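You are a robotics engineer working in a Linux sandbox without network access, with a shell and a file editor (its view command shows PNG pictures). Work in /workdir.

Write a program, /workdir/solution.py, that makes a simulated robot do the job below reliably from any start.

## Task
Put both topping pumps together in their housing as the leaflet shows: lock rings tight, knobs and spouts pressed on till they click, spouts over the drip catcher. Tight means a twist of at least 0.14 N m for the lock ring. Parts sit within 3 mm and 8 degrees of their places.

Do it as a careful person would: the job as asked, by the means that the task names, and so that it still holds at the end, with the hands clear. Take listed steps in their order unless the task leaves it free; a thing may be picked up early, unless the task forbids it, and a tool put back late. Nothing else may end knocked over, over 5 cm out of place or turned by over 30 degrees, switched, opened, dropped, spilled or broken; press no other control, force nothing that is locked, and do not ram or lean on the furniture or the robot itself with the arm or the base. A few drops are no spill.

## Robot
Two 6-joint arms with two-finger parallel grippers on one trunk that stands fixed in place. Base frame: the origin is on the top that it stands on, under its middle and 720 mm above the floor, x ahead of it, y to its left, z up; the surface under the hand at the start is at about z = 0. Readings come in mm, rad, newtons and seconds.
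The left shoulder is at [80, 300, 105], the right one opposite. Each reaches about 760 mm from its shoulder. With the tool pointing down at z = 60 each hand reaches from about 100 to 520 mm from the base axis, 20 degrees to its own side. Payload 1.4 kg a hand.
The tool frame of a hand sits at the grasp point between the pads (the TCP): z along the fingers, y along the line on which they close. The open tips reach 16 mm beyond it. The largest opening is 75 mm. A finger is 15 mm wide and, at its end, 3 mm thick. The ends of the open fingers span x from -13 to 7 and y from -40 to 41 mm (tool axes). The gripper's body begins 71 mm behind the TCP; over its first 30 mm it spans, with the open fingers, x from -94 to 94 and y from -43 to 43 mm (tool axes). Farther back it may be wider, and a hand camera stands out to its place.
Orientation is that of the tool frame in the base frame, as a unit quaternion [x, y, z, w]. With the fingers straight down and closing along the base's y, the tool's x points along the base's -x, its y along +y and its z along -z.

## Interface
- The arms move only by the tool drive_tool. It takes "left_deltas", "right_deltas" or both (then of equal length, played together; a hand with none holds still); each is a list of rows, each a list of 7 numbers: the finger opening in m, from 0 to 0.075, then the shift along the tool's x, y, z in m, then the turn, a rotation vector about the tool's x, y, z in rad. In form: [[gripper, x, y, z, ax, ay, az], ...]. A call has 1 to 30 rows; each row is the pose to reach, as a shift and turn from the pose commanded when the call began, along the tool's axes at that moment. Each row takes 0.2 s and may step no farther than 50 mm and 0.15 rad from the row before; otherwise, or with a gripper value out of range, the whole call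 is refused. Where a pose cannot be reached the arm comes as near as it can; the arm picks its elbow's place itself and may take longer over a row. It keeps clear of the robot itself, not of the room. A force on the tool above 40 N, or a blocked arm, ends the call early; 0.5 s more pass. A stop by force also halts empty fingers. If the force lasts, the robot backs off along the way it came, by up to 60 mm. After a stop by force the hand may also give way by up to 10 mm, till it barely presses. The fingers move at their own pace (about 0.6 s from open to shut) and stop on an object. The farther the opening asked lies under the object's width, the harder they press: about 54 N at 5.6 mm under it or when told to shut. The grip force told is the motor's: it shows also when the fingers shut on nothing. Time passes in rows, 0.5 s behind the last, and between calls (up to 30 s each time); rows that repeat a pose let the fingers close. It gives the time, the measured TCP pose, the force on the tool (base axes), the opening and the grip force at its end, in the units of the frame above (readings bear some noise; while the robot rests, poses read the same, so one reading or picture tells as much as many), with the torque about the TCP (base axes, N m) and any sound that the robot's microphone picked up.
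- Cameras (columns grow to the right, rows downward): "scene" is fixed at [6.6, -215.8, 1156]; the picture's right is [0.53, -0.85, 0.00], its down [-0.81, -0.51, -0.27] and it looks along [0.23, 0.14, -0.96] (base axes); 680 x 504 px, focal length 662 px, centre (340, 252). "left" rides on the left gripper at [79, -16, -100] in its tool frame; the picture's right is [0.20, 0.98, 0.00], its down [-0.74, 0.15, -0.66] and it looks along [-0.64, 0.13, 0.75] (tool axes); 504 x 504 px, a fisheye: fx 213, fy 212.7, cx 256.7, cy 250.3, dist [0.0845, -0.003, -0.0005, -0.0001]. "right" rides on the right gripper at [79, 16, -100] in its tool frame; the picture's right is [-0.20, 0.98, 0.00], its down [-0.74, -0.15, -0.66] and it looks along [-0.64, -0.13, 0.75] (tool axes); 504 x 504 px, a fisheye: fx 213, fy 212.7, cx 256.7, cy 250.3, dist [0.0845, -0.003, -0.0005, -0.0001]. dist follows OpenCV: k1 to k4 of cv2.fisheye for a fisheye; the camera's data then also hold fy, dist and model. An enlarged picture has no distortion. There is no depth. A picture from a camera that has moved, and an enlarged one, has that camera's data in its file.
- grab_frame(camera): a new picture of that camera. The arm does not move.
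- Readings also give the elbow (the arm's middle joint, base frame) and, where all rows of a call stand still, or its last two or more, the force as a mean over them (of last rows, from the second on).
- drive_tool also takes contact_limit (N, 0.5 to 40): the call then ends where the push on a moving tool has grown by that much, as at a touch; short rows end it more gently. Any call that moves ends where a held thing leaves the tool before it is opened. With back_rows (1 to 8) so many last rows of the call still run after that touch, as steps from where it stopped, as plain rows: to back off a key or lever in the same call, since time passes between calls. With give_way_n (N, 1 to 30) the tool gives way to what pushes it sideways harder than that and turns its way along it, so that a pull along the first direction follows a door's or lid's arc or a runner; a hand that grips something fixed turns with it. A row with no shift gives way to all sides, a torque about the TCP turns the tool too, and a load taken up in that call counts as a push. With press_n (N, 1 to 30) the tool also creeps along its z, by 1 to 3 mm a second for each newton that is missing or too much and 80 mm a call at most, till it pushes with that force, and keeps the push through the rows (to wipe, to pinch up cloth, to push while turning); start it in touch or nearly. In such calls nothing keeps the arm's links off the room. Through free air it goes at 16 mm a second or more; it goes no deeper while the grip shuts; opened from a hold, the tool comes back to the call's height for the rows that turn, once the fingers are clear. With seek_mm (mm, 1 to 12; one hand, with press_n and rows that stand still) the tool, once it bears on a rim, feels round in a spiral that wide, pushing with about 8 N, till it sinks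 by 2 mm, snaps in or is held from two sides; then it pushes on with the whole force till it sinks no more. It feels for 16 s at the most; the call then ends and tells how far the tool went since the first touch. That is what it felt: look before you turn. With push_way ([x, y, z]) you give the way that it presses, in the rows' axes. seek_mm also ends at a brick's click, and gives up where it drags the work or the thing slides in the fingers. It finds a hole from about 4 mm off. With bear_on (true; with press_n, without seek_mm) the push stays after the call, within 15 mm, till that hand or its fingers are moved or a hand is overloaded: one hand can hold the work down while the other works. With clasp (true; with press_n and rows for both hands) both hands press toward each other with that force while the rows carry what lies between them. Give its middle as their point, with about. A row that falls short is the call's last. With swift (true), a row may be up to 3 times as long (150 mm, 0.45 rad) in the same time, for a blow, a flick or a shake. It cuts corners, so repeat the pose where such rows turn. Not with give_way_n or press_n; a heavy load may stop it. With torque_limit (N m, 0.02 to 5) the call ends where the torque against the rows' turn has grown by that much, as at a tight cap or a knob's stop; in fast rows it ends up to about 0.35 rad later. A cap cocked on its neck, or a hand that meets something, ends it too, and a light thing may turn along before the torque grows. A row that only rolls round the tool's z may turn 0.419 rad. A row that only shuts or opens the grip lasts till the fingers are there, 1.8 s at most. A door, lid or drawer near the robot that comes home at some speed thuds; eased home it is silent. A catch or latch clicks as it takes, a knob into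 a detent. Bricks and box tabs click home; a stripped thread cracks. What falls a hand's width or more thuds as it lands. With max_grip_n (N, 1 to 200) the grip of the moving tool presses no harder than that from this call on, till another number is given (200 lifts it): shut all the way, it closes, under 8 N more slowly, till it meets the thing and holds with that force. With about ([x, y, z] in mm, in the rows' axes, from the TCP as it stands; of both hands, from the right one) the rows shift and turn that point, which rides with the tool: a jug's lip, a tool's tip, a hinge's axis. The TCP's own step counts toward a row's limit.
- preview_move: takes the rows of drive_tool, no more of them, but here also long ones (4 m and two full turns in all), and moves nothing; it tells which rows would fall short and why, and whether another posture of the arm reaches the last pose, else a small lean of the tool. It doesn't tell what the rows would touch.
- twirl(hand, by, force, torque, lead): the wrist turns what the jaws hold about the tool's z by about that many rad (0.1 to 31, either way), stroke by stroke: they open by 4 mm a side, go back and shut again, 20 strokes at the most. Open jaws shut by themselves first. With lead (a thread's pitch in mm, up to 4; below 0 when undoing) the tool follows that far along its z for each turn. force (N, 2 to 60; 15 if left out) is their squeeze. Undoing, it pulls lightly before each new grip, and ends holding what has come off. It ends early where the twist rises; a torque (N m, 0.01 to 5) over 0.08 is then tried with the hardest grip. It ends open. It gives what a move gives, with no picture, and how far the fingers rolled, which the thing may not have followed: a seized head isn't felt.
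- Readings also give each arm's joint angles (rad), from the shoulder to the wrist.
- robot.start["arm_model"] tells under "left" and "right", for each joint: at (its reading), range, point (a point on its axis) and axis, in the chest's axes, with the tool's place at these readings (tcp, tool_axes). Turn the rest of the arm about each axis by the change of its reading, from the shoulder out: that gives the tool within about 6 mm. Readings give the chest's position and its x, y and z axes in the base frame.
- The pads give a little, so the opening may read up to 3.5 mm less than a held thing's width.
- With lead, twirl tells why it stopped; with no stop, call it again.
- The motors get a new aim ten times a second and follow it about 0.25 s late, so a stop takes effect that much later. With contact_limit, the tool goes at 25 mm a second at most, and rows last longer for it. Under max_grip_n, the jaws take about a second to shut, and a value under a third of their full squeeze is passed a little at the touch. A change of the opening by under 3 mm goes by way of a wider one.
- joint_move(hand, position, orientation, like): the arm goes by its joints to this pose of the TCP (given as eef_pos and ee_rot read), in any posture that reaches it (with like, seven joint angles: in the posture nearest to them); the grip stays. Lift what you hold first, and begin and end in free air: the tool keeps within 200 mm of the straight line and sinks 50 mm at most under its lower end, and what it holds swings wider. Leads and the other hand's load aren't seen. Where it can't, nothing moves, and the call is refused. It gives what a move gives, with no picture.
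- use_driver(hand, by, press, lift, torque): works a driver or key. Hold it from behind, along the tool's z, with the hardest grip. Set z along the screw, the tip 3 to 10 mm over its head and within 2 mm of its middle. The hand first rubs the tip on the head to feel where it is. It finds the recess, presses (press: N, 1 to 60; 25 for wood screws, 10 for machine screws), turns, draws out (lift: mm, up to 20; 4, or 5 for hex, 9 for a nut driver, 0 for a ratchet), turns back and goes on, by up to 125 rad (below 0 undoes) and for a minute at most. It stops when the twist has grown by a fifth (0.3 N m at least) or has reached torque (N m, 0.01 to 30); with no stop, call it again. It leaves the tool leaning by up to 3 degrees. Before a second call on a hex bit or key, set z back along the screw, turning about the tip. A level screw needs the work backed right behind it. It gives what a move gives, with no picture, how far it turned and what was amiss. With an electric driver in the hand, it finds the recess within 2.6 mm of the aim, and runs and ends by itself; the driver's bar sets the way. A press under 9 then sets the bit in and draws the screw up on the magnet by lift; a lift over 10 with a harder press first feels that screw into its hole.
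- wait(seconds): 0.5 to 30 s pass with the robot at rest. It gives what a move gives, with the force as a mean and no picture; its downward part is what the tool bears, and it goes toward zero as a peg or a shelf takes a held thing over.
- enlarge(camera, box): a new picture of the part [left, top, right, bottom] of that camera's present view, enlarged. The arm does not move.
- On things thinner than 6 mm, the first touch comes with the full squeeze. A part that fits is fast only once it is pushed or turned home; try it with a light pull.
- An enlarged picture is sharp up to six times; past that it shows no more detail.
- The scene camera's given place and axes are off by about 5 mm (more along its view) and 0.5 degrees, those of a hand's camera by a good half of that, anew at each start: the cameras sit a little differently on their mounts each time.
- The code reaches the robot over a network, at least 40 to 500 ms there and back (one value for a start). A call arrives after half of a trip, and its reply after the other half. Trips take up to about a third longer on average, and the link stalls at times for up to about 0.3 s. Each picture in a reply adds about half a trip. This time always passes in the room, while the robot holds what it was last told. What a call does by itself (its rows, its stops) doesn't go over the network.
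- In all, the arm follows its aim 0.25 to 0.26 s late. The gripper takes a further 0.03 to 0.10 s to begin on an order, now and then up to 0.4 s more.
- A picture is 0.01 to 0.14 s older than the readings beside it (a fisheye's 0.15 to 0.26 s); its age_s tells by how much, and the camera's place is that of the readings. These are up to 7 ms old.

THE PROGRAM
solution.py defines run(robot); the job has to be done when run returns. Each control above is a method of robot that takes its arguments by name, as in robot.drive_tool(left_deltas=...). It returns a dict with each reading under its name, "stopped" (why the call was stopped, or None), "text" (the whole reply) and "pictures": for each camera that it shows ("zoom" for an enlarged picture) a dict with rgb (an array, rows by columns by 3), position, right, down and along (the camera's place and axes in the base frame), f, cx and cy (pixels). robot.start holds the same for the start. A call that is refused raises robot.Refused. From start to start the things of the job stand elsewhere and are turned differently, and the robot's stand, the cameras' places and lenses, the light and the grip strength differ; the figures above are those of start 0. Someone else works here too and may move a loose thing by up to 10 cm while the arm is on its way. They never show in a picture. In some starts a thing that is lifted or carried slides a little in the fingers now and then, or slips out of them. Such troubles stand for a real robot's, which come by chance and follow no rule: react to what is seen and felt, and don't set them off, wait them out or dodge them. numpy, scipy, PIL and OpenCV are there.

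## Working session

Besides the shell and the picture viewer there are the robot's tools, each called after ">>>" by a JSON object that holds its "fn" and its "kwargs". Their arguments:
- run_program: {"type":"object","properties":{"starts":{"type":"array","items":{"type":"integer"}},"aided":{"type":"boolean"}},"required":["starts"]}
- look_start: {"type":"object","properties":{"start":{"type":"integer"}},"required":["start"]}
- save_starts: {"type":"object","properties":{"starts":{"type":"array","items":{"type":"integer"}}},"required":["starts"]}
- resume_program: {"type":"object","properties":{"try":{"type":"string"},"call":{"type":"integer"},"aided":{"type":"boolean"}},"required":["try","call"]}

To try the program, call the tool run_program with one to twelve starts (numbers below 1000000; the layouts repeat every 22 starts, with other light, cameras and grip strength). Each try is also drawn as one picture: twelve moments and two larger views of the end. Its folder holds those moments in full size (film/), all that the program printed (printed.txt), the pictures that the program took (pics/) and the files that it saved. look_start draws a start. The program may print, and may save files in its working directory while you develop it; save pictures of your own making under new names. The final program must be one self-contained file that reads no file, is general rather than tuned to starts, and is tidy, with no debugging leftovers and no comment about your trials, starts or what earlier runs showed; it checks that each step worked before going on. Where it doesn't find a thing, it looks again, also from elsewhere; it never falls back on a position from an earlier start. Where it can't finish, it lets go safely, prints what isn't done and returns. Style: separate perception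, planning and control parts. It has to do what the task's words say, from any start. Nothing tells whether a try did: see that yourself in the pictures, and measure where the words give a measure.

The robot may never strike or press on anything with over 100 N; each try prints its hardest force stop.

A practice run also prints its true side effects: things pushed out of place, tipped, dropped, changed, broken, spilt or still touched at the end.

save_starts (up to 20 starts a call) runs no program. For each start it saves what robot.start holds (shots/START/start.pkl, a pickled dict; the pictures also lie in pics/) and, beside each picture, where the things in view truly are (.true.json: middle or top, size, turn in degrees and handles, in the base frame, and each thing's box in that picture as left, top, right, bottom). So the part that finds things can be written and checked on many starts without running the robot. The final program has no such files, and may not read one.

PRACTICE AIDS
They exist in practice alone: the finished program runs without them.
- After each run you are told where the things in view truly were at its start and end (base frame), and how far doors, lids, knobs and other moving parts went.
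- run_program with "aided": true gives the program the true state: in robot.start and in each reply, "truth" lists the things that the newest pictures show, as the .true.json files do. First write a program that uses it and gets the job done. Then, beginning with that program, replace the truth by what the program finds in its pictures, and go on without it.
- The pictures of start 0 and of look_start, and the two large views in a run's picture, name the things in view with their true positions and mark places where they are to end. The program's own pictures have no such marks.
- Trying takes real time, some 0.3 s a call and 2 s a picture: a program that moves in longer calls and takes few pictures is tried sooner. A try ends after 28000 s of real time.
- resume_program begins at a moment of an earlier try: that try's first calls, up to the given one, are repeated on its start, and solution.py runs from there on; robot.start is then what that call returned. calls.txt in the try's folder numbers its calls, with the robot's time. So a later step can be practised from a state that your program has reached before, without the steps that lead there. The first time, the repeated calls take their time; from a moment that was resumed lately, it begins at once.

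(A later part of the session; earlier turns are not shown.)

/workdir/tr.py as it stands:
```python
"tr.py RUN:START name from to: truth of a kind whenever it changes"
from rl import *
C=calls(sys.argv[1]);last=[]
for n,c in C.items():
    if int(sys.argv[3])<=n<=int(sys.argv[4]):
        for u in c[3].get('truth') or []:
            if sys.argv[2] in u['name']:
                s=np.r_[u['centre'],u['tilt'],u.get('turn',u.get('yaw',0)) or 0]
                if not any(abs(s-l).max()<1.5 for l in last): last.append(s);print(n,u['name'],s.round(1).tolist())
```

```bash
cd /workdir; sed -n 331,650p src/4_task.py
```

```text
}
THREAD = 4 * PI   # a ring turns this far till it is tight
TWISTS = (0.25, 0.4)   # N m: it is tight when it withstands both, one after the other


class Assembly(Handler):
    """The leaflet's steps."""
    PATIENCE = 14   # setbacks for each part; for all together five times as many

    def __init__(self, robot):
        super().__init__(robot)
        self.fitted = {}   # (kind, side) -> the part
        self.setbacks = 0
        self.done = set()  # (kind, side) of those that are also tight, clicked home and turned right

    def open_sides(self, step):
        return [side for side in step.sides if (step.kind, side) not in self.fitted]

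    def place(self, step, side):
        base = self.fitted.get((step.base, side)) or self.world.all(step.base)[0]
        x, y, z = step.seat
        return Place(shift(side * x, y, z + step.drop), step.stops[0] - step.drop, base)

    def assemble(self):
        self.survey()
        for kind, hints in [(kind, self.world.hints(kind)) for kind in self.world.missing()]:
            if kind in self.world.missing():
                self.search(kind, hints)
        for count, step in enumerate(STEPS + [SPOUTS], 1):   # the catcher passes the spouts, so they are checked again
            while any(map(self.open_sides, STEPS[:count])):
                self.persist(step.kind, self.make_move)
            for side in step.sides:
                if finish := {"ring": self.tighten, "spout": self.point_spout}.get(step.kind):
                    self.persist(step.kind, finish, step, side)
                self.done.add((step.kind, side))

    def persist(self, kind, action, *subject):
        """Repeats an action, with ever less berth, until it tells that it is through."""
        spent, upset = 0, False
        while spent < (self.PATIENCE if self.setbacks < 5 * self.PATIENCE or kind == "hands" else 0):
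            try:
                if upset:
                    self.recover()
                if action(*subject, daring=min(spent // 2, 3)):
                    return
                spent, upset = spent + 0.5, False
            except Setback as setback:
                print(f"{kind}: {setback}")
                spent, upset, self.setbacks = spent + 1, True, self.setbacks + 1
        raise Setback(f"too many setbacks with the {kind}")

    def make_move(self, daring):
        """Brings a part of the first open step to its place, or nearer to it. Tells whether it is there."""
        step = next(filter(self.open_sides, STEPS))
        if self.held and self.held.kind != step.kind:
            self.put_aside(daring)
        for kind in (step.base, step.kind):
            if not [thing for thing in self.world.all(kind) if kind == step.base or not thing.fitted]:
                if not self.search(kind, self.world.hints(kind)):
                    raise Setback(f"the {kind} wasn't found")
        parts = [self.held] if self.held else [part for part in self.world.all(step.kind) if not part.fitted]
        places = {self.place(step, side): side for side in self.open_sides(step)}
        move = plan_move(self.world, parts, list(places), self.random)
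        if not move:
            self.inspect(parts[self.random.integers(len(parts))].middle)
            raise Setback("no grasp was found")
        tools = [move.take] * (not self.held) + [move.give, shift(z=move.place.rise) @ move.give]
        self.post_watcher(move.hand, tools, move.place.mouth)
        if not self.held:
            self.take(move)
        if move.place in places:
            self.put_in(step, move, places[move.place])
        elif move.place.next_grasp is None:
            self.set_down(move)
        else:
            self.hand_over(move)
        return move.place in places

    def put_in(self, step, move, side):
        part, hand = move.part, move.hand
        self.travel_to(hand, shift(z=move.place.rise) @ move.give)
        try:
            {"jar": self.slip_in, "catcher": self.slip_in, "ring": self.thread_on}.get(step.kind, self.push_in)(step, move)
        except Setback:
            self.check_seat(BODIES, side, self.look(hand, move.place.mouth))
            raise
        self.let_go(part)
        part.fitted, part.lift = True, 0.0 if step.clicks or step.kind == "ring" else move.place.rise
        self.fitted[step.kind, side] = part
        self.world.forget(part)
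        self.reckon_fitted()
        self.back_off(hand)
        views = self.look(hand, move.place.mouth)
        for checked in {step.kind: step, BODIES.kind: BODIES}.values():
            self.check_seat(checked, side, views)

    def reckon_fitted(self):
        """All that is in the housing may have shifted a little; what has just gone in is expected at its seat."""
        self.world.loosen(self.world.all("housing")[0])
        for step in STEPS:
            for side in set(step.sides) - set(self.open_sides(step)):
                part, seat = self.fitted[step.kind, side], self.seat(step, side)
                if part not in self.world.things:
                    part.pose = seat
                    self.world.admit(part)
                elif step.kind in ("jar", "body"):
                    part.pose = rigid((levelling(part.pose[:3, Z]) @ part.pose)[:3, :3], [*part.pose[:2, 3], seat[Z, 3]])
                self.world.loosen(part, spread=SEATED)

    def push_in(self, step, move):
        stops = [stop - step.drop for stop in step.stops]
        for height, depth in zip(stops, stops[1:] + [0 if step.drop or step.clicks else -1.5]):
            self.insert(move, height, depth, step.feel_from)
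        if step.clicks:
            self.press_home(move)

    def slip_in(self, step, move):
        """Lowers a part with one corner leading, and lets the housing's walls guide it."""
        hand, place, space = move.hand, move.place, Space(self.world, move.hand)
        corner, legs = LEAD_INS[step.kind]
        corners = [(x, y) for x in (-1, 1) for y in (-1, 1) if x * place.offset[X, 3] >= 0]

        def tools(leg, signs):
            x, y, z, dip_x, dip_y = (np.array(leg) * [*signs, 1, *signs]).T
            pivot = place.pose @ shift(*np.multiply(corner, signs))
            return pivot @ shift(x, y, z) @ turn(X, -dip_y) @ turn(Y, dip_x) @ inv(pivot) @ move.give

        def ease(signs):
            joints = space.model.solve(tools(legs[0] + legs[1], signs))
            room = joint_room(hand, joints).min()
            return min(room, (space.clearances(joints, move.part.width) + np.c_[[8, 3]]).min() / 150) if room > 0 else room

        for signs in sorted(corners, key=ease, reverse=True)[:2] * 2:
            self.align(move, place.rise)
            if ease(signs) < 0:
                continue
            for leg in legs:
                way = tools(leg, signs)
                self.reach(hand, *way, speed=30, free=False)
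                if self.tool(hand)[Z, 3] > way[-1, Z, 3] + CAUGHT + (place.rise - leg[-1][Z]) / 40:
                    break
            else:
                return
            self.withdraw(move, place.rise)
        move.part.failed_grasps += (inv(move.part.in_hand),)
        raise Setback("it didn't go in")

    def thread_on(self, step, move):
        """Brings a ring over the rod and onto the neck. Once there it takes the thread and must not rise again."""
        plunger = min(self.world.all("plunger"), key=lambda thing: norm(thing.middle - move.place.mouth))
        self.insert(replace(move, place=Place(shift(z=66), base=plunger)), 26, -19, feel_from=2)
        self.lower(move, step.stops[1], -1.5, feel=True)

    def press_home(self, move):
        """Presses the held part down, ever harder while it is seen to be in line, till it clicks."""
        part, hand = move.part, move.hand
        for force in (5, 9, 14, 20, None):
            if self.rig.heard("snap", "click"):
                return
            if force != 5:
                self.look(hand, move.place.mouth)
            in_line = shift(z=self.height(move)) @ move.give
            if not close_to(self.tool(hand) @ part.in_hand, in_line @ part.in_hand, 6, 0.2):
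                break
            if not force:
                self.let_go(part)   # it stays where it is, for a new grip
                self.world.loosen(part, spread=ADRIFT)
                part.lift = move.place.rise
            elif self.rig.push(hand, self.joints_for(hand, in_line), force) and not self.rig.heard("snap", "click"):
                break
        part.failed_grasps += (inv(part.in_hand),)
        self.rig.relax(hand)
        self.back_off(hand)
        raise Setback("it didn't click")

    def seat(self, step, side):
        return shift(z=-step.drop) @ self.place(step, side).pose

    def check_seat(self, step, side, views):
        """Looks whether a part sits where it should. If it is twice seen elsewhere, it counts as loose again."""
        if not (part := self.fitted.get((step.kind, side))):
            return
        for needed in (1.0, 2.0):
            pose = self.world.astray(part, self.seat(step, side), step.play, views, needed)
            if pose is None:
                return
            if needed < 2:
                views = views + self.inspect(pose[:3, 3])
        nearby = norm((pose - self.seat(step, side))[:3, 3]) < 12 + 0.9 * part.shape.radius and lean(pose) < 0.5
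        if part.lift or not nearby:
            del self.fitted[step.kind, side]
            part.fitted, part.lift = False, part.lift if nearby else LIFT
            self.world.loosen(part, pose, nearby and ADRIFT)
            for (kind, its_side), rider in self.fitted.items():
                if step is BODIES and its_side == side and kind != "jar":
                    self.world.forget(rider)
            raise Setback(f"the {part.kind} doesn't sit in its place")

    def point_spout(self, step, side, daring):
        """Looks where a spout points, and swivels it if that isn't straight over the tray."""
        spout, place = self.fitted["spout", side], replace(self.place(step, side), rise=0.0)
        self.world.remember()
        self.world.loosen(spout, spread=SWIVELLING)
        views = []
        while len(views) < 12 and (new_views := self.inspect(spout.middle)):
            views += new_views
            guesses = [(spout.pose @ turn(Z, yaw), near_to(place.pose, SWIVELLING)) for yaw in (0, 0.5, -0.5, 1, -1)]
            if self.world.follow(spout, views, guesses)[-2:].sum() > 1.2:   # the marks at the nozzle
                break
        else:
            raise Setback("the spout wasn't seen well")
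        if abs(step_between(spout.pose, place.pose)[3 + Z]) < 0.075 + 0.015 * daring:
            return True
        if not (move := plan_touch_up(self.world, spout, place, daring)):
            raise Setback("no grasp was found")
        self.post_watcher(move.hand, [move.take, move.give], spout.middle)
        self.take(move)
        try:
            self.reach(move.hand, move.give, speed=25, free=False)
        finally:
            self.let_go(spout)
            self.world.loosen(spout, spread=SWIVELLING)
        self.back_off(move.hand)
        return False

    def tighten(self, _, side, daring):
        """Screws a ring on, stroke by stroke, till a fresh grip can't turn it any more."""
        ring = self.fitted["ring", side]
        if not (stroke := plan_stroke(self.world, ring, daring)):
            raise Setback("there is no room to turn it")
        hand, arc, entry = stroke
        self.post_watcher(hand, ring.pose @ arc[::4], ring.middle)
        self.rig.opening[hand] = opening_for(RING_WIDTH)
        self.travel_to(hand, ring.pose @ arc[entry] @ shift(z=-STAND_OFF))
        self.look(hand)
        halfway = shift(z=105 + (self.fitted["body", side].pose - ring.pose)[Z, 3]) @ ring.pose
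        self.reach(hand, halfway @ arc[entry])
        joints, proofs = self.joints_for(hand, halfway @ arc), 0
        self.world.remember()
        self.world.loosen(ring, halfway, SCREWED)
        for _ in range(24):
            spinning = ring.screwed > 1.4 * THREAD   # then it lies on the neck without having taken the thread
            turned, resisted = self.stroke(hand, joints, TWISTS[proofs], feel=spinning)
            ring.screwed = ring.screwed * (resisted or not spinning) + turned
            proofs = proofs + 1 if resisted and turned < 0.5 else 0
            if proofs == len(TWISTS):
                if ring.screwed > 0.7 * THREAD:
                    break
                ring.screwed, proofs = max(0, ring.screwed - self.stroke(hand, joints[::-1], 1.0)[0]), 0   # cocked
        self.swing(hand, joints, entry)
        self.back_off(hand)
        if proofs < len(TWISTS):
            raise Setback("it didn't get tight")
        return True

    def progress(self, hand, joints):
        """Which of these postures the hand has."""
        return norm(joints - self.rig.joints(hand), axis=1).argmin()

    def swing(self, hand, joints, goal):
        """Takes the open hand along an arc of postures to one of them."""
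        now = self.progress(hand, joints)
        self.rig.move({hand: joints[np.linspace(now, goal, abs(now - goal) + 1).round().astype(int)]}, 240)

    def stroke(self, hand, joints, twist, feel=False):
        """Turns a ring along an arc of postures. Gives how far it went, and whether the twist stopped it."""
        self.swing(hand, joints, 0)
        stopped = "the fingers missed it"
        if abs(self.rig.grip(hand, min(150 * twist, 54)) - RING_WIDTH) < 6:
            if feel:
                self.rig.seek(hand, -self.tool(hand)[Z, :3])
            stopped = self.rig.follow({hand: joints + joint_give(hand, joints, -3 * UP)}, 150, rest=1, torque_limit=twist)
        self.rig.relax(hand)
        self.rig.open(hand, opening_for(RING_WIDTH))
        if stopped and "torque" not in stopped:
            raise Setback(stopped)
        return self.progress(hand, joints) * ARC_STEP, bool(stopped)

    def recover(self):
        """Gets clear after a setback, and looks for a part that has slipped."""
        part = self.held
        if part and (self.rig.slipped or self.rig.width(part.hand) < 0.4 * part.width):
            hand, part.hand = part.hand, None
            self.world.forget(part)
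            self.rig.open(hand, opening_for(part.width))
            self.back_off(hand)
            self.search(part.kind, [self.tool(hand)[:3, 3] * [1, 1, 0.1]])
        for hand in HANDS:
            if Space(self.world, hand).clearance(self.rig.joints(hand)[None], self.rig.width(hand))[0] < 8:
                self.back_off(hand)

    def put_aside(self, daring):
        if not (move := plan_set_down(self.world, self.held, self.random, 2 * daring, as_held=daring > 1)):
            raise Setback("there is no room to set it down")
        self.set_down(move)

    def clear_hands(self, daring):
        """Sets down what is held and takes both hands away."""
        if self.held:
            self.put_aside(daring)
        return all([self.travel(hand, mirrored(hand, ASIDE)) for hand in HANDS * 2][2:])


def run(robot):
    job = Assembly(robot)
    for stage in (job.assemble, lambda: job.persist("hands", job.clear_hands)):
        try:
            job.recover()
            stage()
        except Setback as setback:
            print(f"Stopped: {setback}.")
    undone = [("left ", "", "right ")[side + 1] + step.kind for step in STEPS for side in step.sides
              if (step.kind, side) not in job.done]
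    print("Not done: " + ", ".join(undone) if undone else "Both pumps are put together.")
```

```bash
cd /workdir; cat src/3_control.py
```

```text
# ======================================================================================================
# CONTROL
# ======================================================================================================

class Setback(Exception):
    """A step didn't go as planned; it can be planned anew."""


class Rig:
    """The calls to the robot, in joint angles as they are read."""

    def __init__(self, robot):
        self.robot, self.reading = robot, robot.start
        self.aim = {hand: self.joints(hand) for hand in HANDS}   # what the motors were last told
        self.lag = {hand: np.zeros(6) for hand in HANDS}         # how far a loaded arm stays behind that
        self.opening = dict.fromkeys(HANDS, FULL_OPENING)
        self.sounds, self.slipped = [], False                    # since the last grip

    def joints(self, hand):
        return mirrored(hand, np.delete(self.reading[f"{hand}_joint angles"], 2) - [0, 0, 0, 0, PI / 2, 0])

    def width(self, hand):
        return self.reading[f"{hand}_width"]

    def force(self, hand):
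        return np.array(self.reading.get(f"{hand}_mean force", self.reading[f"{hand}_ft_force"]))

    def heard(self, *sounds):
        return any(sound in heard for heard in self.sounds for sound in sounds)

    def mount(self, hand):
        return inv(tool_pose(hand, self.joints(hand))) @ camera_pose(self.robot.start["pictures"][hand])

    def picture(self, camera, box=None):
        reply = self.robot.enlarge(camera=camera, box=box) if box else self.robot.grab_frame(camera=camera)
        return reply["pictures"]["zoom" if box else camera]

    def box_around(self, camera, point, size):
        """The part of a camera's view that shows so many mm around a point in its axes, or None."""
        picture = self.robot.start["pictures"][camera]
        if not in_picture(picture, point, 8):
            return None
        half = np.clip(size / 2 * picture["f"] / norm(point), 42, 125)
        centre = pixels_of(picture, point).clip(half, np.array(picture["rgb"].shape[1::-1]) - half)
        return np.r_[centre - half, centre + half].astype(int).tolist()

    def drive(self, rows, **options):
        """Takes the hands through rows of joint angles. Gives why they were stopped, or None."""
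        for at in range(0, len(next(iter(rows.values()))), 30):
            for hand, joints in rows.items():
                steps = to_step(inv(tool_pose(hand, self.aim[hand])) @ tool_pose(hand, joints[at:at + 30]))
                openings = np.full(len(steps), self.opening[hand])
                options[f"{hand}_deltas"] = np.c_[openings / 1000, steps[:, :3] / 1000, steps[:, 3:]].tolist()
            try:
                self.reading = self.robot.drive_tool(**options)
            except self.robot.Refused as refusal:
                raise Setback(f"a move was refused: {refusal}") from refusal
            stopped = self.reading["stopped"]
            self.sounds.append(str(self.reading.get("heard")))
            self.slipped |= "left the tool" in str(stopped)
            for hand, joints in rows.items():
                goal, short = joints[at:at + 30][-1], f"{hand} hand out of reach" in self.reading["text"]
                if short and not close_to(*tool_pose(hand, np.array([goal, self.joints(hand)])), 7, 0.06):
                    stopped = stopped or "the arm fell short"
                self.aim[hand] = self.joints(hand) if stopped else goal
            if stopped:
                return stopped
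        return None

    def follow(self, paths, speed, rest=0, **options):
        """Drives along paths of joint angles at so many mm a second on each leg, then rests for some rows."""
        timed = {}
        for hand, path in paths.items():
            fine = divided(np.vstack([self.aim[hand], path]), 10)
            tools = tool_pose(hand, fine)
            steps = to_step(inv(tools[:-1]) @ tools[1:])
            lengths = np.maximum(norm(steps[:, :3], axis=1), 340 * norm(steps[:, 3:], axis=1))
            timed[hand] = fine, np.r_[0, np.cumsum(lengths.reshape(-1, 10) / np.reshape(speed, (-1, 1)) + 1e-9)]
        count = int(max(times[-1] for _, times in timed.values()) / 0.2) + 2
        share = np.r_[np.arange(0.5, count - 1), count - 1, [count - 1] * rest] / (count - 1)
        return self.drive({hand: np.array([np.interp(share * times[-1], times, angles) for angles in fine.T]).T
                           for hand, (fine, times) in timed.items()}, **options)

    def move(self, paths, speed, weight=0.0, free=True):
        """Moves along paths, making up for a load's weight. Unless free, the hand may end in touch."""
        lift = {hand: joint_give(hand, np.array(path), weight * UP) for hand, path in paths.items()}
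        stopped = self.follow({hand: path + lift[hand] + self.lag[hand] for hand, path in paths.items()}, speed, rest=1)
        if stopped:
            raise Setback(stopped)
        for hand in paths if free else ():
            behind = self.aim[hand] - lift[hand][-1] - self.joints(hand)
            if weight:
                self.lag[hand] += 0.7 * (behind.clip(-0.06, 0.06) - self.lag[hand])
            else:
                self.aim[hand] = self.aim[hand] - 0.7 * behind

    def push(self, hand, joints, force, speed=40, **options):
        """Aims so that the hand, standing at these joint angles, presses straight down with this force."""
        return self.follow({hand: joints + joint_give(hand, joints, -force * UP)}, speed, rest=2, **options)

    def seek(self, hand, down):
        """Feels round for a hole under the held part; down is given in the tool's axes."""
        if not self.drive({hand: self.aim[hand][None]}, press_n=5, seek_mm=5, push_way=down.tolist()):
            self.aim[hand] = self.joints(hand)
            self.push(hand, self.aim[hand], 6, speed=6, contact_limit=0.5)   # only a stop tells where the aim is
        self.lag[hand] = np.zeros(6)

    def grip(self, hand, squeeze):
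        self.opening[hand], self.slipped, self.sounds = 0.0, False, []
        self.drive({hand: self.aim[hand][None]}, max_grip_n=squeeze)
        return self.width(hand)

    def relax(self, hand):
        """Stops pressing, so that the hand won't spring when it lets go."""
        self.lag[hand] = np.zeros(6)
        self.follow({hand: self.joints(hand)}, 80)

    def open(self, hand, opening):
        """Opens the fingers, but only as far as they go without pressing on anything."""
        self.opening[hand], self.lag[hand] = float(opening), np.zeros(6)
        self.drive({hand: self.aim[hand][None]})
        if self.width(hand) < opening - 5:
            self.opening[hand] = max(self.width(hand) - 3.5, 0.0)
            self.drive({hand: self.aim[hand][None]})
```

```bash
cd /workdir; grep -n "tighten\|SETBACK" runs/021_start132/log.txt | cut -c1-150 | head -30; cat lg.py
```

```text
567: 363  473.1 tighten ring -1
616: 401  574.8   SETBACK stopped in row 17 (left hand): the held thing left the tool; the commanded pose is now the measured one
618: 401  574.8 tighten ring -1
638: 414  596.7   SETBACK stopped in row 15 (left hand): the held thing left the tool; the commanded pose is now the measured one
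640: 414  596.7 tighten ring -1
654: 422  614.0   SETBACK stopped in row 18 (left hand): the held thing left the tool; the commanded pose is now the measured one
656: 422  614.0 tighten ring -1
670: 430  629.0   SETBACK stopped in row 17 (left hand): the held thing left the tool; the commanded pose is now the measured one
672: 430  629.0 tighten ring -1
686: 438  645.8   SETBACK stopped in row 19 (left hand): the held thing left the tool; the commanded pose is now the measured one
688: 438  645.8 tighten ring -1
702: 446  662.0   SETBACK stopped in row 17 (left hand): the held thing left the tool; the commanded pose is now the measured one
704: 446  662.0 tighten ring -1
718: 454  679.5   SETBACK stopped in row 23 (left hand): the held thing left the tool; the commanded pose is now the measured one
720: 454  679.5 tighten ring -1
735: 463  697.8   SETBACK stopped in row 19 (left hand): the held thing left the tool; the commanded pose is now the measured one
736: 463  697.8 SETBACK GIVEUP ring
737: 463  697.8 tighten ring 1
867: 561  881.1    SETBACK it didn't click
1105: 704 1071.8    SETBACK it didn't click
"lg.py RUN FROM TO [kinds]: condensed log"
import sys,re;from rl import rundir
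a,b=int(sys.argv[2]),int(sys.argv[3]);kinds=sys.argv[4:];cur=''
for l in open(rundir(sys.argv[1])+'/log.txt'):
    m=re.match(r'\s*(\d+)\s+([\d.]+)(.*)',l)
    if not m:
        if a<=n<=b and not re.match(r'\s*[~^]+$',l): print(l.rstrip()[:150])
        continue
    n=int(m[1]);t=m[3].strip()
    if t.startswith('make_move'): cur=t[10:].split(' _')[0]
    if not a<=n<=b or t.startswith(('look','travel','post_w','back_off','make_move','recover')): continue
    if t.startswith('seen'):
        h,r=t.split(']',1);t=h.replace("'",'').replace(',','')+'] '+'; '.join(x.strip() for x in r.split(';') if '*' in x or any(x.strip().startswith(k) for k in kinds+[cur]))
    if t.startswith(('take','put_in','align','check_seat','set_down','press_home','insert','lower','approach')): t=re.sub('<.*>','',t)
    if t.startswith('.') and 'T' not in kinds: t=re.sub(r' T \[.*?\]','',t)
    t=re.sub(r'stops so far: \d+|head pan.*?\]|, the hardest at \d+ N|stopped in row \d+ .\w+ hand.:|; the commanded.*|.push_way.: \[.*?\]','',t)
    print(n,re.sub(r'\[ ','[',re.sub(' +',' ',t)))
```

```bash
cd /workdir; python3 lg.py 021:132 363 432 T ring | cut -c1-220; python3 tr.py 021:132 "lock ring" 340 470
```

```text
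363 seen [s18 l27 r37] 
363 check_seat ring 1 _
363 check_seat body 1 _
363 tighten ring -1
364 . r 11 [335.2 -130.9 191.3] F [0.6 0.3 -0.3] T [-0.03, 0.0, -0.01] w 73.2
365 . l 10 [340.7 28.1 206.6] F [-2.8 3. -2.6] T [-0.01, -0.01, -0.03] w 57.6
366 seen [l40] 
367 . l 6 [350. 17.8 146.5] F [-1. 1.8 -1.4] T [0.0, 0.03, -0.01] w 57.6
367 stroke left .. 0.25
368 . l 13 [350.5 19. 149.2] F [-0.5 0.6 -0.3] T [0.02, -0.01, 0.0] w 57.6
369 . l 1 {'max_grip_n': 37.5} [351.4 19.1 149.1] F [-0.8 0.7 0.2] T [0.05, -0.16, -0.03] w 44.6
370 . l 30 {'torque_limit': 0.25} [350.8 15.5 147.8] F [3.2 -1.5 4.6] T [-0.13, 0.22, 0.06] w 44.6
371 . l 5 {'torque_limit': 0.25} [349.9 16.2 147.2] F [0.3 -1.2 2.2] T [0.03, 0.2, 0.03] w 44.6
372 . l 2 [350.3 16.3 147.7] F [-0.4 0.5 -0.6] T [0.01, 0.04, 0.0] w 44.6
373 . l 1 [350. 16.2 147.1] F [1.5 -1.2 0.7] T [0.0, 0.01, 0.0] w 57.7
373 stroke left .. 0.25
374 . l 23 [350.9 18.4 148.3] F [-2.3 2. -1.3] T [-0.03, -0.02, 0.0] w 57.7
375 . l 1 {'max_grip_n': 37.5} [350.8 18.1 149.4] F [0.9 -0.7 1.6] T [0.04, 0.08, -0.01] w 45.9
376 . l 30 {'torque_limit': 0.25} [350.5 16.5 147.9] F [-0.2 -0.6 2.3] T [0.01, 0.31, 0.01] w 45.9
377 . l 5 {'torque_limit': 0.25} [350.6 17.4 147.1] F [-2.3 1.8 1.8] T [0.07, 0.16, 0.06] w 45.9
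378 . l 2 [350.6 16.8 148.1] F [4.7 -2.1 2.9] T [0.16, 0.13, 0.01] w 45.9
379 . l 1 [350.3 17. 147.7] F [-0.7 0.1 -0.1] T [-0.03, 0.01, 0.01] w 57.7
379 stroke left .. 0.25
380 . l 23 [349.4 17.7 147.7] F [-1.2 0.4 -0.4] T [-0.06, 0.01, 0.01] w 57.7
381 . l 1 {'max_grip_n': 37.5} [350.4 17.6 147. ] F [0.3 -0.5 1.1] T [-0.08, 0.04, 0.0] w 44.8
382 . l 30 {'torque_limit': 0.25} [351.4 16.9 146. ] F [-2.9 1.9 -1.1] T [-0.19, -0.2, 0.01] w 44.8
383 . l 5 {'torque_limit': 0.25} [351. 16.9 145.3] F [-1. 0.1 2.1] T [-0.13, -0.11, 0.02] w 44.8
384 . l 2 [351.5 16.5 146. ] F [-0.5 -0.2 -0.4] T [-0.12, -0.13, 0.01] w 44.8
385 . l 1 [351.4 16.3 145.2] F [0.8 -0.5 0.4] T [0.05, -0.02, 0.0] w 57.9
385 stroke left .. 0.25
386 . l 23 [350.2 18.3 147.2] F [0.1 0.9 -0.7] T [-0.04, 0.0, -0.01] w 57.9
387 . l 1 {'max_grip_n': 37.5} [350.8 17.9 147.1] F [-0.9 1.1 0.3] T [-0.09, -0.16, -0.03] w 46.1
388 . l 30 {'torque_limit': 0.25} [350.4 16.4 145.8] F [-1.5 1. 1.1] T [-0.08, -0.01, 0.07] w 46.1
389 . l 5 {'torque_limit': 0.25} [350.5 16.6 145. ] F [-1.8 0.9 1.5] T [-0.13, -0.18, 0.06] w 46.1
390 . l 2 [349.9 15.8 145.6] F [-2.2 2.6 -0.9] T [-0.17, -0.17, 0.05] w 46.1
391 . l 1 [350. 17.5 144. ] F [-1.4 0.6 -0.8] T [-0.01, 0.0, 0.0] w 58.0
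391 stroke left .. 0.25
392 . l 23 [349.7 18.5 148.1] F [-1.1 1.1 0. ] T [0.02, 0.02, -0.05] w 58.0
393 . l 1 {'max_grip_n': 37.5} [350.8 18. 148. ] F [0.7 -0.3 1.1] T [0.03, 0.15, -0.03] w 44.6
394 . l 30 {'torque_limit': 0.25} [352.1 16. 148.7] F [-0.7 1.1 -3.9] T [-0.07, -0.15, 0.0] w 45.2 the torque grew by the amount asked
395 . l 2 [352. 16. 148.7] F [-0.9 1.1 -1.9] T [-0.08, 0.05, 0.08] w 45.2
396 . l 1 [352.6 16. 148.5] F [-1.4 1.3 -1.2] T [0.0, -0.02, 0.03] w 58.3
396 stroke left .. 0.25
397 . l 11 [350.3 17.5 147.6] F [0.7 -0.2 1. ] T [0.02, 0.01, -0.02] w 58.3
398 . l 1 {'max_grip_n': 37.5} [350.2 17. 147.2] F [0.7 -0.1 0.8] T [-0.06, -0.04, 0.0] w 44.9
399 . l 30 {'torque_limit': 0.25} [375.8 1.9 152.2] F [-2. 1.4 -2.4] T [-0.15, -0.18, 0.0] w 0.1 the held thing left the tool
400 . l 2 [374.9 1.3 153. ] F [0.1 0.1 -0.8] T [-0.03, -0.03, -0.01] w 0.1
401 . l 1 [372.8 4.1 151.4] F [0.4 -0.5 0.2] T [-0.01, 0.0, 0.01] w 58.2
401 SETBACK the held thing left the tool
401 tighten ring -1
402 . l 8 [337.4 29.2 203.2] F [0. 0.6 -0.3] T [-0.03, 0.0, 0.0] w 58.2
403 seen [l39] catcher [0.6 -2.8 -1.6] 0/0
404 . l 6 [348.2 18.6 149.6] F [0.1 -0.4 -0.3] T [-0.01, -0.03, 0.0] w 58.2
404 stroke left .. 0.25
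405 . l 14 [348.7 18.7 146.5] F [2.7 -1.9 1.3] T [-0.01, 0.05, 0.01] w 58.2
406 . l 1 {'max_grip_n': 37.5} [349.1 18.8 146. ] F [1.1 -1. 1.3] T [0.08, 0.13, 0.01] w 45.4
407 . l 30 {'torque_limit': 0.25} [350. 16.8 146.5] F [-1.1 1.2 -2.5] T [0.03, -0.04, 0.05] w 46.0 the torque grew by the amount asked
408 . l 2 [349.9 17. 146.4] F [-0.9 1.1 -1.9] T [0.02, -0.06, 0.04] w 46.0
409 . l 1 [350.2 16.7 146.2] F [1.1 -0.6 0.6] T [-0.01, 0.01, 0.02] w 58.1
409 stroke left .. 0.4
410 . l 5 [347.9 17.6 147.5] F [0.3 1.3 -0.7] T [0.04, 0.02, -0.03] w 58.1
411 . l 1 {'max_grip_n': 54} [349. 17.1 148. ] F [0.7 -0. 1. ] T [0.12, 0.35, -0.01] w 45.4
412 . l 30 {'torque_limit': 0.4} [381.3 11.8 153.4] F [1.9 -3.3 1.1] T [-0.03, -0.03, -0.02] w 0.4 the held thing left the tool
413 . l 2 [378.9 12.8 152.6] F [-1. 0.8 -0.9] T [-0.01, -0.08, 0.0] w 0.4
414 . l 1 [376.8 14. 153.5] F [-1.2 2. -1. ] T [-0.01, 0.01, 0.0] w 57.7
414 SETBACK the held thing left the tool
414 tighten ring -1
415 . l 11 [333.4 29.9 203.6] F [-1.6 0.9 -0.5] T [0.0, -0.01, -0.01] w 57.7
416 seen [l38] catcher [0.4 -2.7 -1.6] 0/0
417 . l 6 [347.3 17.5 149.3] F [0.9 -0.9 0.2] T [-0.02, 0.02, 0.0] w 57.7
417 stroke left .. 0.25
418 . l 14 [348.5 16.7 147.4] F [-0.3 1.5 -1. ] T [-0.01, 0.01, 0.01] w 57.7
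419 . l 1 {'max_grip_n': 37.5} [348.6 17.2 147. ] F [-0.2 0. 0.4] T [-0.04, -0.01, 0.01] w 45.7
420 . l 30 {'torque_limit': 0.25} [378.1 -0.1 152.9] F [2.6 -2.2 0.8] T [-0.01, -0.05, 0.02] w 0.0 the held thing left the tool
421 . l 2 [374.9 1.4 152.5] F [-0.9 1.5 -1.5] T [-0.01, 0.01, -0.03] w 0.0
422 . l 1 [373. 2.9 151.9] F [0.2 0.2 -0.3] T [-0.04, -0.05, -0.04] w 57.6
422 SETBACK the held thing left the tool
422 tighten ring -1
423 . l 8 [331.9 30. 199.9] F [-1. 0.5 -0.3] T [-0.04, -0.02, -0.01] w 57.6
424 seen [l37] catcher [0.3 -2.6 -1.6] 0/0
425 . l 6 [347.8 18. 150.1] F [-0.2 -0.3 0.2] T [0.02, -0.02, 0.02] w 57.6
425 stroke left .. 0.25
426 . l 14 [347.5 18. 147.7] F [-1.4 0.2 -0.5] T [0.0, 0.0, 0.01] w 57.6
427 . l 1 {'max_grip_n': 37.5} [348.3 17.7 147.6] F [-0.4 1.1 0.3] T [0.02, 0.03, 0.04] w 45.6
428 . l 30 {'torque_limit': 0.25} [375.3 2.9 152.9] F [2.5 -2. 0.9] T [-0.02, 0.0, -0.02] w 0.2 the held thing left the tool
429 . l 2 [375.6 3.2 152.7] F [1.4 -1.1 0.8] T [-0.02, 0.04, 0.03] w 0.2
430 . l 1 [373.5 4.7 151.6] F [0.1 -0.1 -0.1] T [0.0, 0.01, 0.0] w 57.6
430 SETBACK the held thing left the tool
430 tighten ring -1
431 . l 11 [336.4 29.9 201.9] F [-0.4 0.2 0.7] T [-0.03, -0.01, 0.02] w 57.6
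432 seen [l39] catcher [0.2 -2.6 -1.6] 0/0
340 lock ring [352.0, 28.0, 143.0, 0.0, -156.0]
340 lock ring [180.0, -359.0, 14.0, 12.0, 76.0]
341 lock ring [178.0, -359.0, 55.0, 12.0, 76.0]
342 lock ring [351.0, -75.0, 208.0, 2.0, -13.0]
346 lock ring [352.0, -75.0, 186.0, 2.0, -13.0]
347 lock ring [353.0, -75.0, 161.0, 2.0, -13.0]
351 lock ring [355.0, -76.0, 156.0, 2.0, -13.0]
355 lock ring [356.0, -73.0, 149.0, 1.0, -13.0]
356 lock ring [356.0, -78.0, 150.0, 3.0, -14.0]
357 lock ring [358.0, -76.0, 152.0, 3.0, -14.0]
359 lock ring [353.0, -76.0, 143.0, 0.0, -16.0]
370 lock ring [352.0, 28.0, 142.0, 0.0, 58.0]
371 lock ring [352.0, 28.0, 142.0, 0.0, 40.0]
376 lock ring [352.0, 27.0, 140.0, 0.0, -108.0]
377 lock ring [352.0, 28.0, 140.0, 0.0, -126.0]
382 lock ring [352.0, 27.0, 139.0, 1.0, 87.0]
383 lock ring [352.0, 27.0, 139.0, 1.0, 70.0]
388 lock ring [352.0, 27.0, 138.0, 0.0, -77.0]
389 lock ring [352.0, 27.0, 138.0, 0.0, -94.0]
394 lock ring [352.0, 27.0, 137.0, 0.0, -157.0]
399 lock ring [350.0, 28.0, 137.0, 0.0, -156.0]
470 lock ring [353.0, -75.0, 142.0, 1.0, -151.0]
```

```bash
cd /workdir; for s in 132 134 136 140; do echo == $s; grep "torque_limit\|tighten" runs/021_start$s/log.txt | grep "stopped\|tighten" | sed -e 's/ F \[.*\] w/ w/' -e 's/(.* hand): the//' -e 's/; the comm.*//' -e 's/stopped in//' -e "s/{'torque_limit'://" | cut -c1-110 | tr -s ' '; done; grep -n "def plan_stroke" -A42 src/2_planning.py
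```

```text
== 132
 363 473.1 tighten ring -1
 394 562.4 . l 30 0.25} [352.1 16. 148.7] w 45.2 row 16 torque grew by the amount asked
 399 572.6 . l 30 0.25} [375.8 1.9 152.2] w 0.1 row 17 held thing left the tool
 401 574.8 tighten ring -1
 407 586.3 . l 30 0.25} [350. 16.8 146.5] w 46.0 row 6 torque grew by the amount asked
 412 594.6 . l 30 0.4} [381.3 11.8 153.4] w 0.4 row 15 held thing left the tool
 414 596.7 tighten ring -1
 420 611.9 . l 30 0.25} [378.1 -0.1 152.9] w 0.0 row 18 held thing left the tool
 422 614.0 tighten ring -1
 428 626.9 . l 30 0.25} [375.3 2.9 152.9] w 0.2 row 17 held thing left the tool
 430 629.0 tighten ring -1
 436 643.7 . l 30 0.25} [375.1 -1.5 151.6] w 0.2 row 19 held thing left the tool
 438 645.8 tighten ring -1
 444 659.8 . l 30 0.25} [377.1 -1.3 154.9] w 0.0 row 17 held thing left the tool
 446 662.0 tighten ring -1
 452 677.3 . l 30 0.25} [366.7 -9.2 150.6] w 0.0 row 23 held thing left the tool
 454 679.5 tighten ring -1
 461 695.7 . l 30 0.25} [375.3 -1.2 153.1] w 0.0 row 19 held thing left the tool
 463 697.8 tighten ring 1
 495 800.3 . r 29 0.25} [355.5 -86.8 140.2] w 45.0 row 11 torque grew by the amount asked
 500 807.1 . r 29 0.25} [352.2 -87.1 142.2] w 45.8 row 4 torque grew by the amount asked
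 505 813.3 . r 29 0.4} [352.9 -86. 142.3] w 45.6 row 5 torque grew by the amount asked
== 134
 361 481.8 tighten ring -1
 387 563.2 . l 10 0.25} [348.4 229.7 138.4] w 45.7 row 5 torque grew by the amount asked
 392 575.7 . l 30 0.25} [383. 237.7 141.3] w 0.0 row 14 held thing left the tool
 395 579.6 tighten ring -1
 401 590.9 . l 30 0.25} [355.1 231.3 137.8] w 44.9 row 4 torque grew by the amount asked
 406 597.4 . l 30 0.4} [355.1 233.4 139.9] w 45.0 row 6 torque grew by the amount asked
 410 604.5 tighten ring 1
 440 697.1 . l 30 0.25} [351.9 126.5 138.8] w 45.1 row 16 torque grew by the amount asked
 445 707.5 . l 30 0.25} [382.1 119.4 141.9] w 0.0 row 17 held thing left the tool
 448 711.5 tighten ring 1
 454 722.2 . l 30 0.25} [357.4 130.6 137.3] w 44.6 row 5 torque grew by the amount asked
 459 731.8 . l 30 0.4} [379.2 115.4 143. ] w 0.0 row 20 held thing left the tool
 461 734.0 tighten ring 1
 467 745.8 . l 30 0.25} [357.2 130. 138.3] w 44.6 row 5 torque grew by the amount asked
 472 754.7 . l 30 0.4} [384.9 127.1 143.3] w 0.0 row 15 held thing left the tool
 474 756.9 tighten ring 1
 480 767.6 . l 30 0.25} [354.5 129.7 137.8] w 46.0 row 3 torque grew by the amount asked
 485 774.8 . l 30 0.4} [356.5 130.8 141.2] w 44.8 row 7 torque grew by the amount asked
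== 136
1120 1352.8 tighten ring 1
1148 1441.3 . r 30 0.25} [ 371.8 -262.3 146.7] w 44.8 row 9 torque grew by the amount asked
1153 1448.0 . r 30 0.25} [ 370.3 -261.8 144.7] w 44.8 row 3 torque grew by the amount asked
1158 1456.5 . r 30 0.4} [ 380.3 -234.6 147. ] w 0.0 row 14 held thing left the tool
1161 1460.6 tighten ring 1
1167 1473.0 . r 30 0.25} [ 369.1 -262.8 146.5] w 44.5 row 4 torque grew by the amount asked
1172 1481.1 . r 30 0.4} [ 380.6 -235.2 147.5] w 0.0 row 14 held thing left the tool
1174 1483.3 tighten ring 1
1180 1495.8 . r 30 0.25} [ 370.7 -263. 147.1] w 45.1 row 3 torque grew by the amount asked
1185 1502.3 . r 30 0.4} [ 369.3 -261.2 145.5] w 45.1 row 5 torque grew by the amount asked
== 140
 500 740.2 tighten ring -1
 527 825.3 . r 30 0.25} [ 278.8 -161.2 144.7] w 45.1 row 9 torque grew by the amount asked
 532 835.3 . r 30 0.25} [ 282.8 -131.7 144.5] w 0.0 row 16 held thing left the tool
 534 837.9 tighten ring -1
 541 853.3 . r 30 0.25} [ 275.7 -160.1 144. ] w 44.9 row 4 torque grew by the amount asked
 546 863.3 . r 30 0.4} [ 280.6 -131.1 147. ] w 0.1 row 15 held thing left the tool
 548 865.8 tighten ring -1
 554 879.1 . r 30 0.25} [ 276.8 -160.9 143.9] w 45.0 row 4 torque grew by the amount asked
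 559 888.6 . r 30 0.4} [ 279.4 -131.7 146.9] w 0.0 row 15 held thing left the tool
 561 891.1 tighten ring -1
 567 904.3 . r 30 0.25} [ 277. -161.5 143.8] w 45.1 row 4 torque grew by the amount asked
 572 913.6 . r 30 0.4} [ 285.9 -129.8 148.2] w 0.0 row 16 held thing left the tool
 574 916.2 tighten ring -1
 580 929.6 . r 30 0.25} [ 275.4 -159.8 144.5] w 45.6 row 5 torque grew by the amount asked
 585 939.1 . r 30 0.4} [ 280.3 -132.1 147.7] w 0.0 row 14 held thing left the tool
 588 943.6 tighten ring -1
 594 956.8 . r 30 0.25} [ 277.1 -161.2 145.1] w 45.2 row 4 torque grew by the amount asked
 599 966.6 . r 30 0.4} [ 280.5 -130.5 148.1] w 0.0 row 14 held thing left the tool
 601 969.2 tighten ring -1
 607 982.1 . r 30 0.25} [ 275.6 -160.6 145.2] w 45.0 row 4 torque grew by the amount asked
 612 992.0 . r 30 0.4} [ 289.4 -130.8 148.4] w 0.0 row 17 held thing left the tool
 614 994.5 tighten ring -1
 620 1007.3 . r 30 0.25} [ 276.2 -160.4 144.3] w 44.9 row 4 torque grew by the amount asked
 625 1016.0 . r 30 0.4} [ 280. -131.1 148.4] w 0.0 row 13 held thing left the tool
 627 1018.6 tighten ring 1
 651 1105.9 . r 30 0.25} [ 380.7 -180.8 143.3] w 45.9 row 28 torque grew by the amount asked
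 656 1116.2 . r 30 0.25} [ 380.1 -180.3 144.1] w 45.7 row 4 torque grew by the amount asked
 661 1123.2 . r 30 0.4} [ 380. -179.1 143.4] w 44.9 row 4 torque grew by the amount asked
535:def plan_stroke(world, ring, daring):
536-    """A long, clear, clockwise turn of a ring: the hand, its poses about the ring, and at which one it can enter."""
537-    found, count = [], round(2 * PI / ARC_STEP)
538-    for hand in HANDS:
539-        space = Space(world, hand, without=[ring], daring=daring)
540-        for tilt in np.radians([0, 8, 16, 24, 32, -8, -16, -24]):
541-            grasps = turn(Z, -np.arange(count) * ARC_STEP) @ shift(z=9) @ turn(Y, tilt) @ POINTING_DOWN @ shift(z=-5)
542-            tools, openings = ring.pose @ grasps, np.full(count, opening_for(RING_WIDTH))
543-            clear = np.isfinite(space.rate([tools], openings))
544-            entry = space.rate([tools, tools @ shift(z=-STAND_OFF), tools @ shift(z=-STAND_OFF / 2)], openings)
545-            for first in np.flatnonzero(clear & ~np.roll(clear, 1)):
546-                arc = (first + np.arange(np.argmin(np.roll(clear, -first)))) % count
547-                worth = (min(len(arc), 22) - 2) * (1 - abs(tilt)) * (1 if np.isfinite(entry[arc].min()) else 0.3)
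548-                found.append((worth, hand, grasps[arc], entry[arc].argmin()))
549-    return max(found, key=lambda stroke: stroke[0])[1:] if found else None
550-
551-
552-def plan_looks(world, postures, hands, point, random):
553-    """Hands and their postures, the best first, for seeing a point freely and from a new side."""
554-    before, choices = [unit(view.pose[:3, 3] - point) for view in world.views if view.covers(point)], []
555-    for hand in hands:
556-        space = Space(world, hand, [postures[OTHER[hand]]])
557-        joints, cameras = space.viewpoints(point, (190, 330), random)
558-        ways = unit(cameras - point)
559-        cost = (np.max([ways @ way for way in before + [0 * UP]], axis=0) + 2 * (0.55 - ways[:, Z]).clip(0)
560-                - 5 * space.sight(cameras, point).clip(-0.3, 0.15) + 0.05 * norm(joints - postures[hand], axis=1))
561-        choices += [(cost[i], hand, joints[i]) for i in np.argsort(cost)[:3]]
562-    return [choice[1:] for choice in sorted(choices, key=lambda choice: choice[0])]
563-
564-
565-def plan_watch(world, hand, now, worker_postures, point, random):
566-    """Postures, the best first, in which the idle hand is out of the way and sees a point from the side.
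567-
568-    The last of the worker's postures is the one that it has when it is watched."""
569-    space, worker = Space(world, hand, worker_postures), world.cameras[OTHER[hand]]
570-    joints, cameras = space.viewpoints(point, (200, 520), random)
571-    camera_now = space.model.links(now)[-1] @ space.model.mount
572-    aim = unit(carry(inv(camera_now), point[None]))[0]
573-    if aim[Y] < -0.2 and aim[Z] > 0.68 and space.clearance(now[None], FULL_OPENING)[0] > 25:
574-        joints, cameras = np.vstack([joints, now]), np.vstack([cameras, camera_now[:3, 3]])
575-    ways = unit(cameras - point)
576-    workers_way = unit((worker.links(worker_postures[-1])[-1] @ worker.mount)[:3, 3] - point)
577-    free = Space(world, hand, worker_postures[-1:]).sight(cameras, point)
```

```bash
cd /workdir; grep -n "SETBACK\|plan <" runs/021_start136/log.txt | grep -i "plunger\|SETBACK\|jar" | cut -c1-190 | head -24
```

```text
155: 168  191.0  plan <jar right from [372.  75.  58.] to [ 338. -271.   12.] w2.2 g[ 0. 54. 88.] gz[-0.3  0.  -0.9] tilt 20/20> 0.1s
197: 195  236.5  plan <jar right from [ 562. -578.   50.] to [ 122. -644.    0.] w2.2 g[ 0. 54. 88.] gz[-0.7  0.  -0.7] tilt 45/45> 1.2s
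225: 213  260.2    SETBACK the jar wasn't seen where it had been
228: 213  260.2  plan <jar right from [ 566. -605.   50.] to [ 118. -632.    0.] w2.2 g[ 0. 54. 88.] gz[-0.7  0.  -0.7] tilt 45/45> 0.9s
269: 239  297.6  plan <jar right from [ 118. -632.   50.] to [ 346. -169.   12.] w58.0 g[ 0.  0. 86.] gz[ 0.   0.2 -1. ] tilt 10/10> 0.1s
548: 395  505.0  plan <plunger right from [ 353. -493.   51.] to [ 355. -273.  104.] w10.0 g[ 0.  0. 70.] gz[ 0.3  0.  -0.9] tilt 20/20> 1.4s
590: 420  537.5  plan <plunger right from [ 69. -48.  43.] to [ 362. -170.  104.] w10.0 g[ 0.  0. 70.] gz[-0.5  0.  -0.9] tilt 30/30> 0.6s
680: 488  606.4    SETBACK it didn't go in
686: 491  606.4  plan <plunger right from [ 365. -170.  188.] to [ 363. -170.  104.] w8.8 g[ 1.1 -1.2 69.1] gz[-0.4 -0.  -0.9] tilt 27/27> 0.4s
755: 540  651.0    SETBACK it didn't go in
761: 543  651.0  plan <plunger right from [ 364. -173.  193.] to [265. -65.   8.] w8.8 g[ 1.1 -1.  68.9] gz[-0.4 -0.  -0.9] tilt 27/26> 1.4s
768: 545  659.7    SETBACK stopped in row 12 (right hand): the held thing left the tool; the commanded pose is now the measured one
1011: 784  909.0  SETBACK the plunger wasn't found
1134: 901 1034.3  SETBACK the plunger wasn't found
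1261:1013 1160.7  SETBACK the plunger wasn't found
1324:1051 1254.7     SETBACK stopped in row 24 (right hand): the arm was blocked (hand on something outside); the commanded pose is now the measured one
1338:1070 1262.1  plan <plunger right from [244. -40.  40.] to [ 363. -170.  104.] w10.0 g[ 0.  0. 70.] gz[-0.7  0.  -0.7] tilt 14/45> 0.4s
1370:1086 1298.4   SETBACK the fingers missed the plunger
1371:1086 1298.4 SETBACK GIVEUP plunger
1481:1160 1458.7   SETBACK stopped in row 14 (right hand): the held thing left the tool; the commanded pose is now the measured one
1505:1174 1483.3   SETBACK stopped in row 14 (right hand): the held thing left the tool; the commanded pose is now the measured one
```

```bash
cd /workdir; python3 lg.py 021:136 420 468 plunger body spring | cut -c1-200; python3 tr.py 021:136 plunger 420 550 | grep -v "\-26[0-9].0, 146" | head -50; python3 tr.py 021:136 "return spring" 350 450
```

```text
420 seen [s23 l35 r29] ring [-2.1 2.1 0.7] 0/0; brown knob [-1.2 2.9 -0.6] 1/0; spout [-1.1 1.4 2.6] 128/126
420 check_seat plunger 1 _
420 check_seat body 1 _
420 plan <plunger right from [69. -48. 43.] to [362. -170. 104.] w10.0 g[0. 0. 70.] gz[-0.5 0. -0.9] tilt 30/30> 0.6s
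421 . l 5 [403.4 -41.3 119.2] F [0.3 -0.7 0.2] w 75.1
421 take 
421 approach 
422 . r 15 [98. -45. 132.9] F [0.3 0.1 0.1] w 36.6
423 seen [r31] ring [-2.1 2.1 0.8] 0/0; brown knob [-1.2 2.9 -0.6] 1/0
426 seen [s12 r6 r31] ring [-2.1 2.1 0.8] 0/0; brown knob [-1.2 2.9 -0.6] 1/0
427 . r 6 [73.9 -30. 85.4] F [-0.1 0.4 0.2] w 36.6
428 seen [r26] ring [-2.1 2.2 0.9] 0/0; brown knob [-1.2 2.9 -0.6] 1/0
429 . r 1 {'max_grip_n': 35} [72.7 -29.5 84.7] F [0.5 0.1 -0.2] w 8.8
430 . r 5 [71.9 -30.9 126.8] F [0.3 -0.1 -1.4] w 8.8
430 put_in plunger -1
431 . r 30 [343.9 -166.4 260.6] F [1.3 0.7 1.2] w 8.8
432 . r 6 [370.3 -155.9 221.8] F [-0.2 -0.8 -1.4] w 8.8
432 insert 46.0 -1.5 8
432 lower 46.0 -1.5 _
432 align 46.0
435 seen [s22 l17 r21] *plunger [2.1 -1.2 1.7] 3/1; ring [-2.2 2.3 0.9] 0/0; brown knob [-1.3 3. -0.6] 1/0
436 . r 4 [370.1 -155.2 222.1] F [-1.5 0.1 -0.4] w 8.8
439 seen [s22 l17 r26] *plunger [2.6 -3.1 1.8] 1/4; ring [-2.3 2.2 0.8] 0/0; brown knob [-1.4 3. -0.6] 1/0
440 . r 8 [373. -154.2 211.9] F [-0.4 0.2 4.8] w 8.8
440 -> lower 38.13846693961449
441 . r 4 [374.6 -154.3 221.7] F [-0.9 -0.4 -0.6] w 8.8
441 lower 46.0 -1.5 _
441 align 46.0
444 seen [s22 l17 r26] *plunger [2.6 -3. 2.1] 0/4; ring [-2.3 2.2 0.8] 0/0; brown knob [-1.5 3. -0.6] 1/0
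445 . r 3 [372.3 -154. 220.8] F [-0.9 -3. -2.4] w 8.8
448 seen [s22 l17 r24] *plunger [2. -2.6 0.9] 1/4; ring [-2.4 2.2 0.8] 0/0; brown knob [-1.5 3.1 -0.6] 1/0
449 . r 7 [370.8 -153.5 212.1] F [-0.3 0.6 3.5] w 8.8
449 -> lower 37.90491645312562
450 . r 4 [369.4 -153.6 220.4] F [-0.3 -0.8 -0.9] w 8.8
450 lower 46.0 -1.5 _
450 align 46.0
453 seen [s21 l17 r20] *plunger [2.4 -2.6 1.9] 2/3; ring [-2.4 2.3 0.8] 0/0; brown knob [-1.6 3.1 -0.6] 1/0
454 . r 9 [372.2 -152. 212.8] F [-0.9 0.6 3.4] w 8.8
454 -> lower 37.92508543698702
455 . r 4 [371.7 -151.4 223.1] F [0.7 -1.2 0.1] w 8.8
455 lower 46.0 -1.5 _
455 align 46.0
458 seen [s22 l16 r26] *plunger [2.3 -3.1 1. ] 1/5; ring [-2.4 2.2 0.8] 0/0; brown knob [-1.6 3.1 -0.6] 1/0
459 . r 3 [370.5 -151.9 221.6] F [-0.2 1.6 -0.1] w 8.8
462 seen [s22 l17 r26] *plunger [2.9 -4.2 1.9] 0/6; ring [-2.4 2.2 0.8] 0/0; brown knob [-1.6 3.2 -0.5] 1/0
463 . r 7 [372.3 -152.2 212.6] F [-0.3 -0.3 3.8] w 8.8
463 -> lower 38.77761896485876
464 . r 4 [372.5 -152.1 219.6] F [-0.3 0.2 -0.9] w 8.8
464 lower 46.0 -1.5 _
464 align 46.0
467 seen [s23 l17 r28] *plunger [1.8 -2.6 1.4] 1/4; ring [-2.4 2.2 0.8] 0/0; brown knob [-1.7 3.1 -0.6] 1/0
468 . r 3 [370.5 -152.9 221.5] F [-1. -1.1 -0.7] w 8.8
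420 plunger [84.0, -48.0, 42.0, 0.0, -152.0]
430 plunger [82.0, -48.0, 84.0, 0.0, -152.0]
431 plunger [352.0, -168.0, 228.0, 17.0, 13.0]
432 plunger [377.0, -164.0, 191.0, 1.0, 23.0]
436 plunger [375.0, -161.0, 191.0, 4.0, 24.0]
440 plunger [378.0, -161.0, 181.0, 4.0, 24.0]
441 plunger [379.0, -160.0, 190.0, 4.0, 24.0]
445 plunger [377.0, -161.0, 190.0, 4.0, 23.0]
449 plunger [376.0, -161.0, 182.0, 4.0, 23.0]
450 plunger [375.0, -161.0, 189.0, 3.0, 23.0]
454 plunger [377.0, -158.0, 182.0, 5.0, 23.0]
455 plunger [377.0, -158.0, 192.0, 5.0, 23.0]
459 plunger [374.0, -157.0, 190.0, 6.0, 24.0]
464 plunger [378.0, -159.0, 188.0, 4.0, 23.0]
473 plunger [378.0, -161.0, 192.0, 5.0, 23.0]
483 plunger [377.0, -159.0, 190.0, 4.0, 23.0]
488 plunger [379.0, -159.0, 187.0, 6.0, 23.0]
510 plunger [380.0, -159.0, 182.0, 4.0, 22.0]
511 plunger [380.0, -160.0, 191.0, 4.0, 22.0]
516 plunger [377.0, -157.0, 190.0, 5.0, 22.0]
521 plunger [378.0, -162.0, 188.0, 5.0, 22.0]
530 plunger [381.0, -156.0, 182.0, 5.0, 22.0]
531 plunger [381.0, -156.0, 191.0, 4.0, 22.0]
539 plunger [379.0, -161.0, 181.0, 5.0, 22.0]
545 plunger [243.0, 16.0, 19.0, 93.0, 20.0]
350 return spring [350.0, 169.0, 35.0, 0.0, 3.0]
350 return spring [242.0, -398.0, 43.0, 0.0, -52.0]
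361 return spring [241.0, -397.0, 84.0, 0.0, -52.0]
362 return spring [370.0, -266.0, 187.0, 1.0, 33.0]
366 return spring [373.0, -265.0, 162.0, 1.0, 34.0]
367 return spring [373.0, -265.0, 150.0, 1.0, 34.0]
368 return spring [372.0, -265.0, 148.0, 1.0, 34.0]
369 return spring [372.0, -266.0, 69.0, 0.0, 34.0]
382 return spring [350.0, 169.0, 37.0, 0.0, 2.0]
383 return spring [350.0, 169.0, 83.0, 0.0, 2.0]
384 return spring [375.0, -161.0, 185.0, 0.0, -32.0]
388 return spring [377.0, -163.0, 162.0, 0.0, -32.0]
389 return spring [377.0, -163.0, 150.0, 0.0, -32.0]
391 return spring [377.0, -164.0, 69.0, 0.0, -32.0]
```

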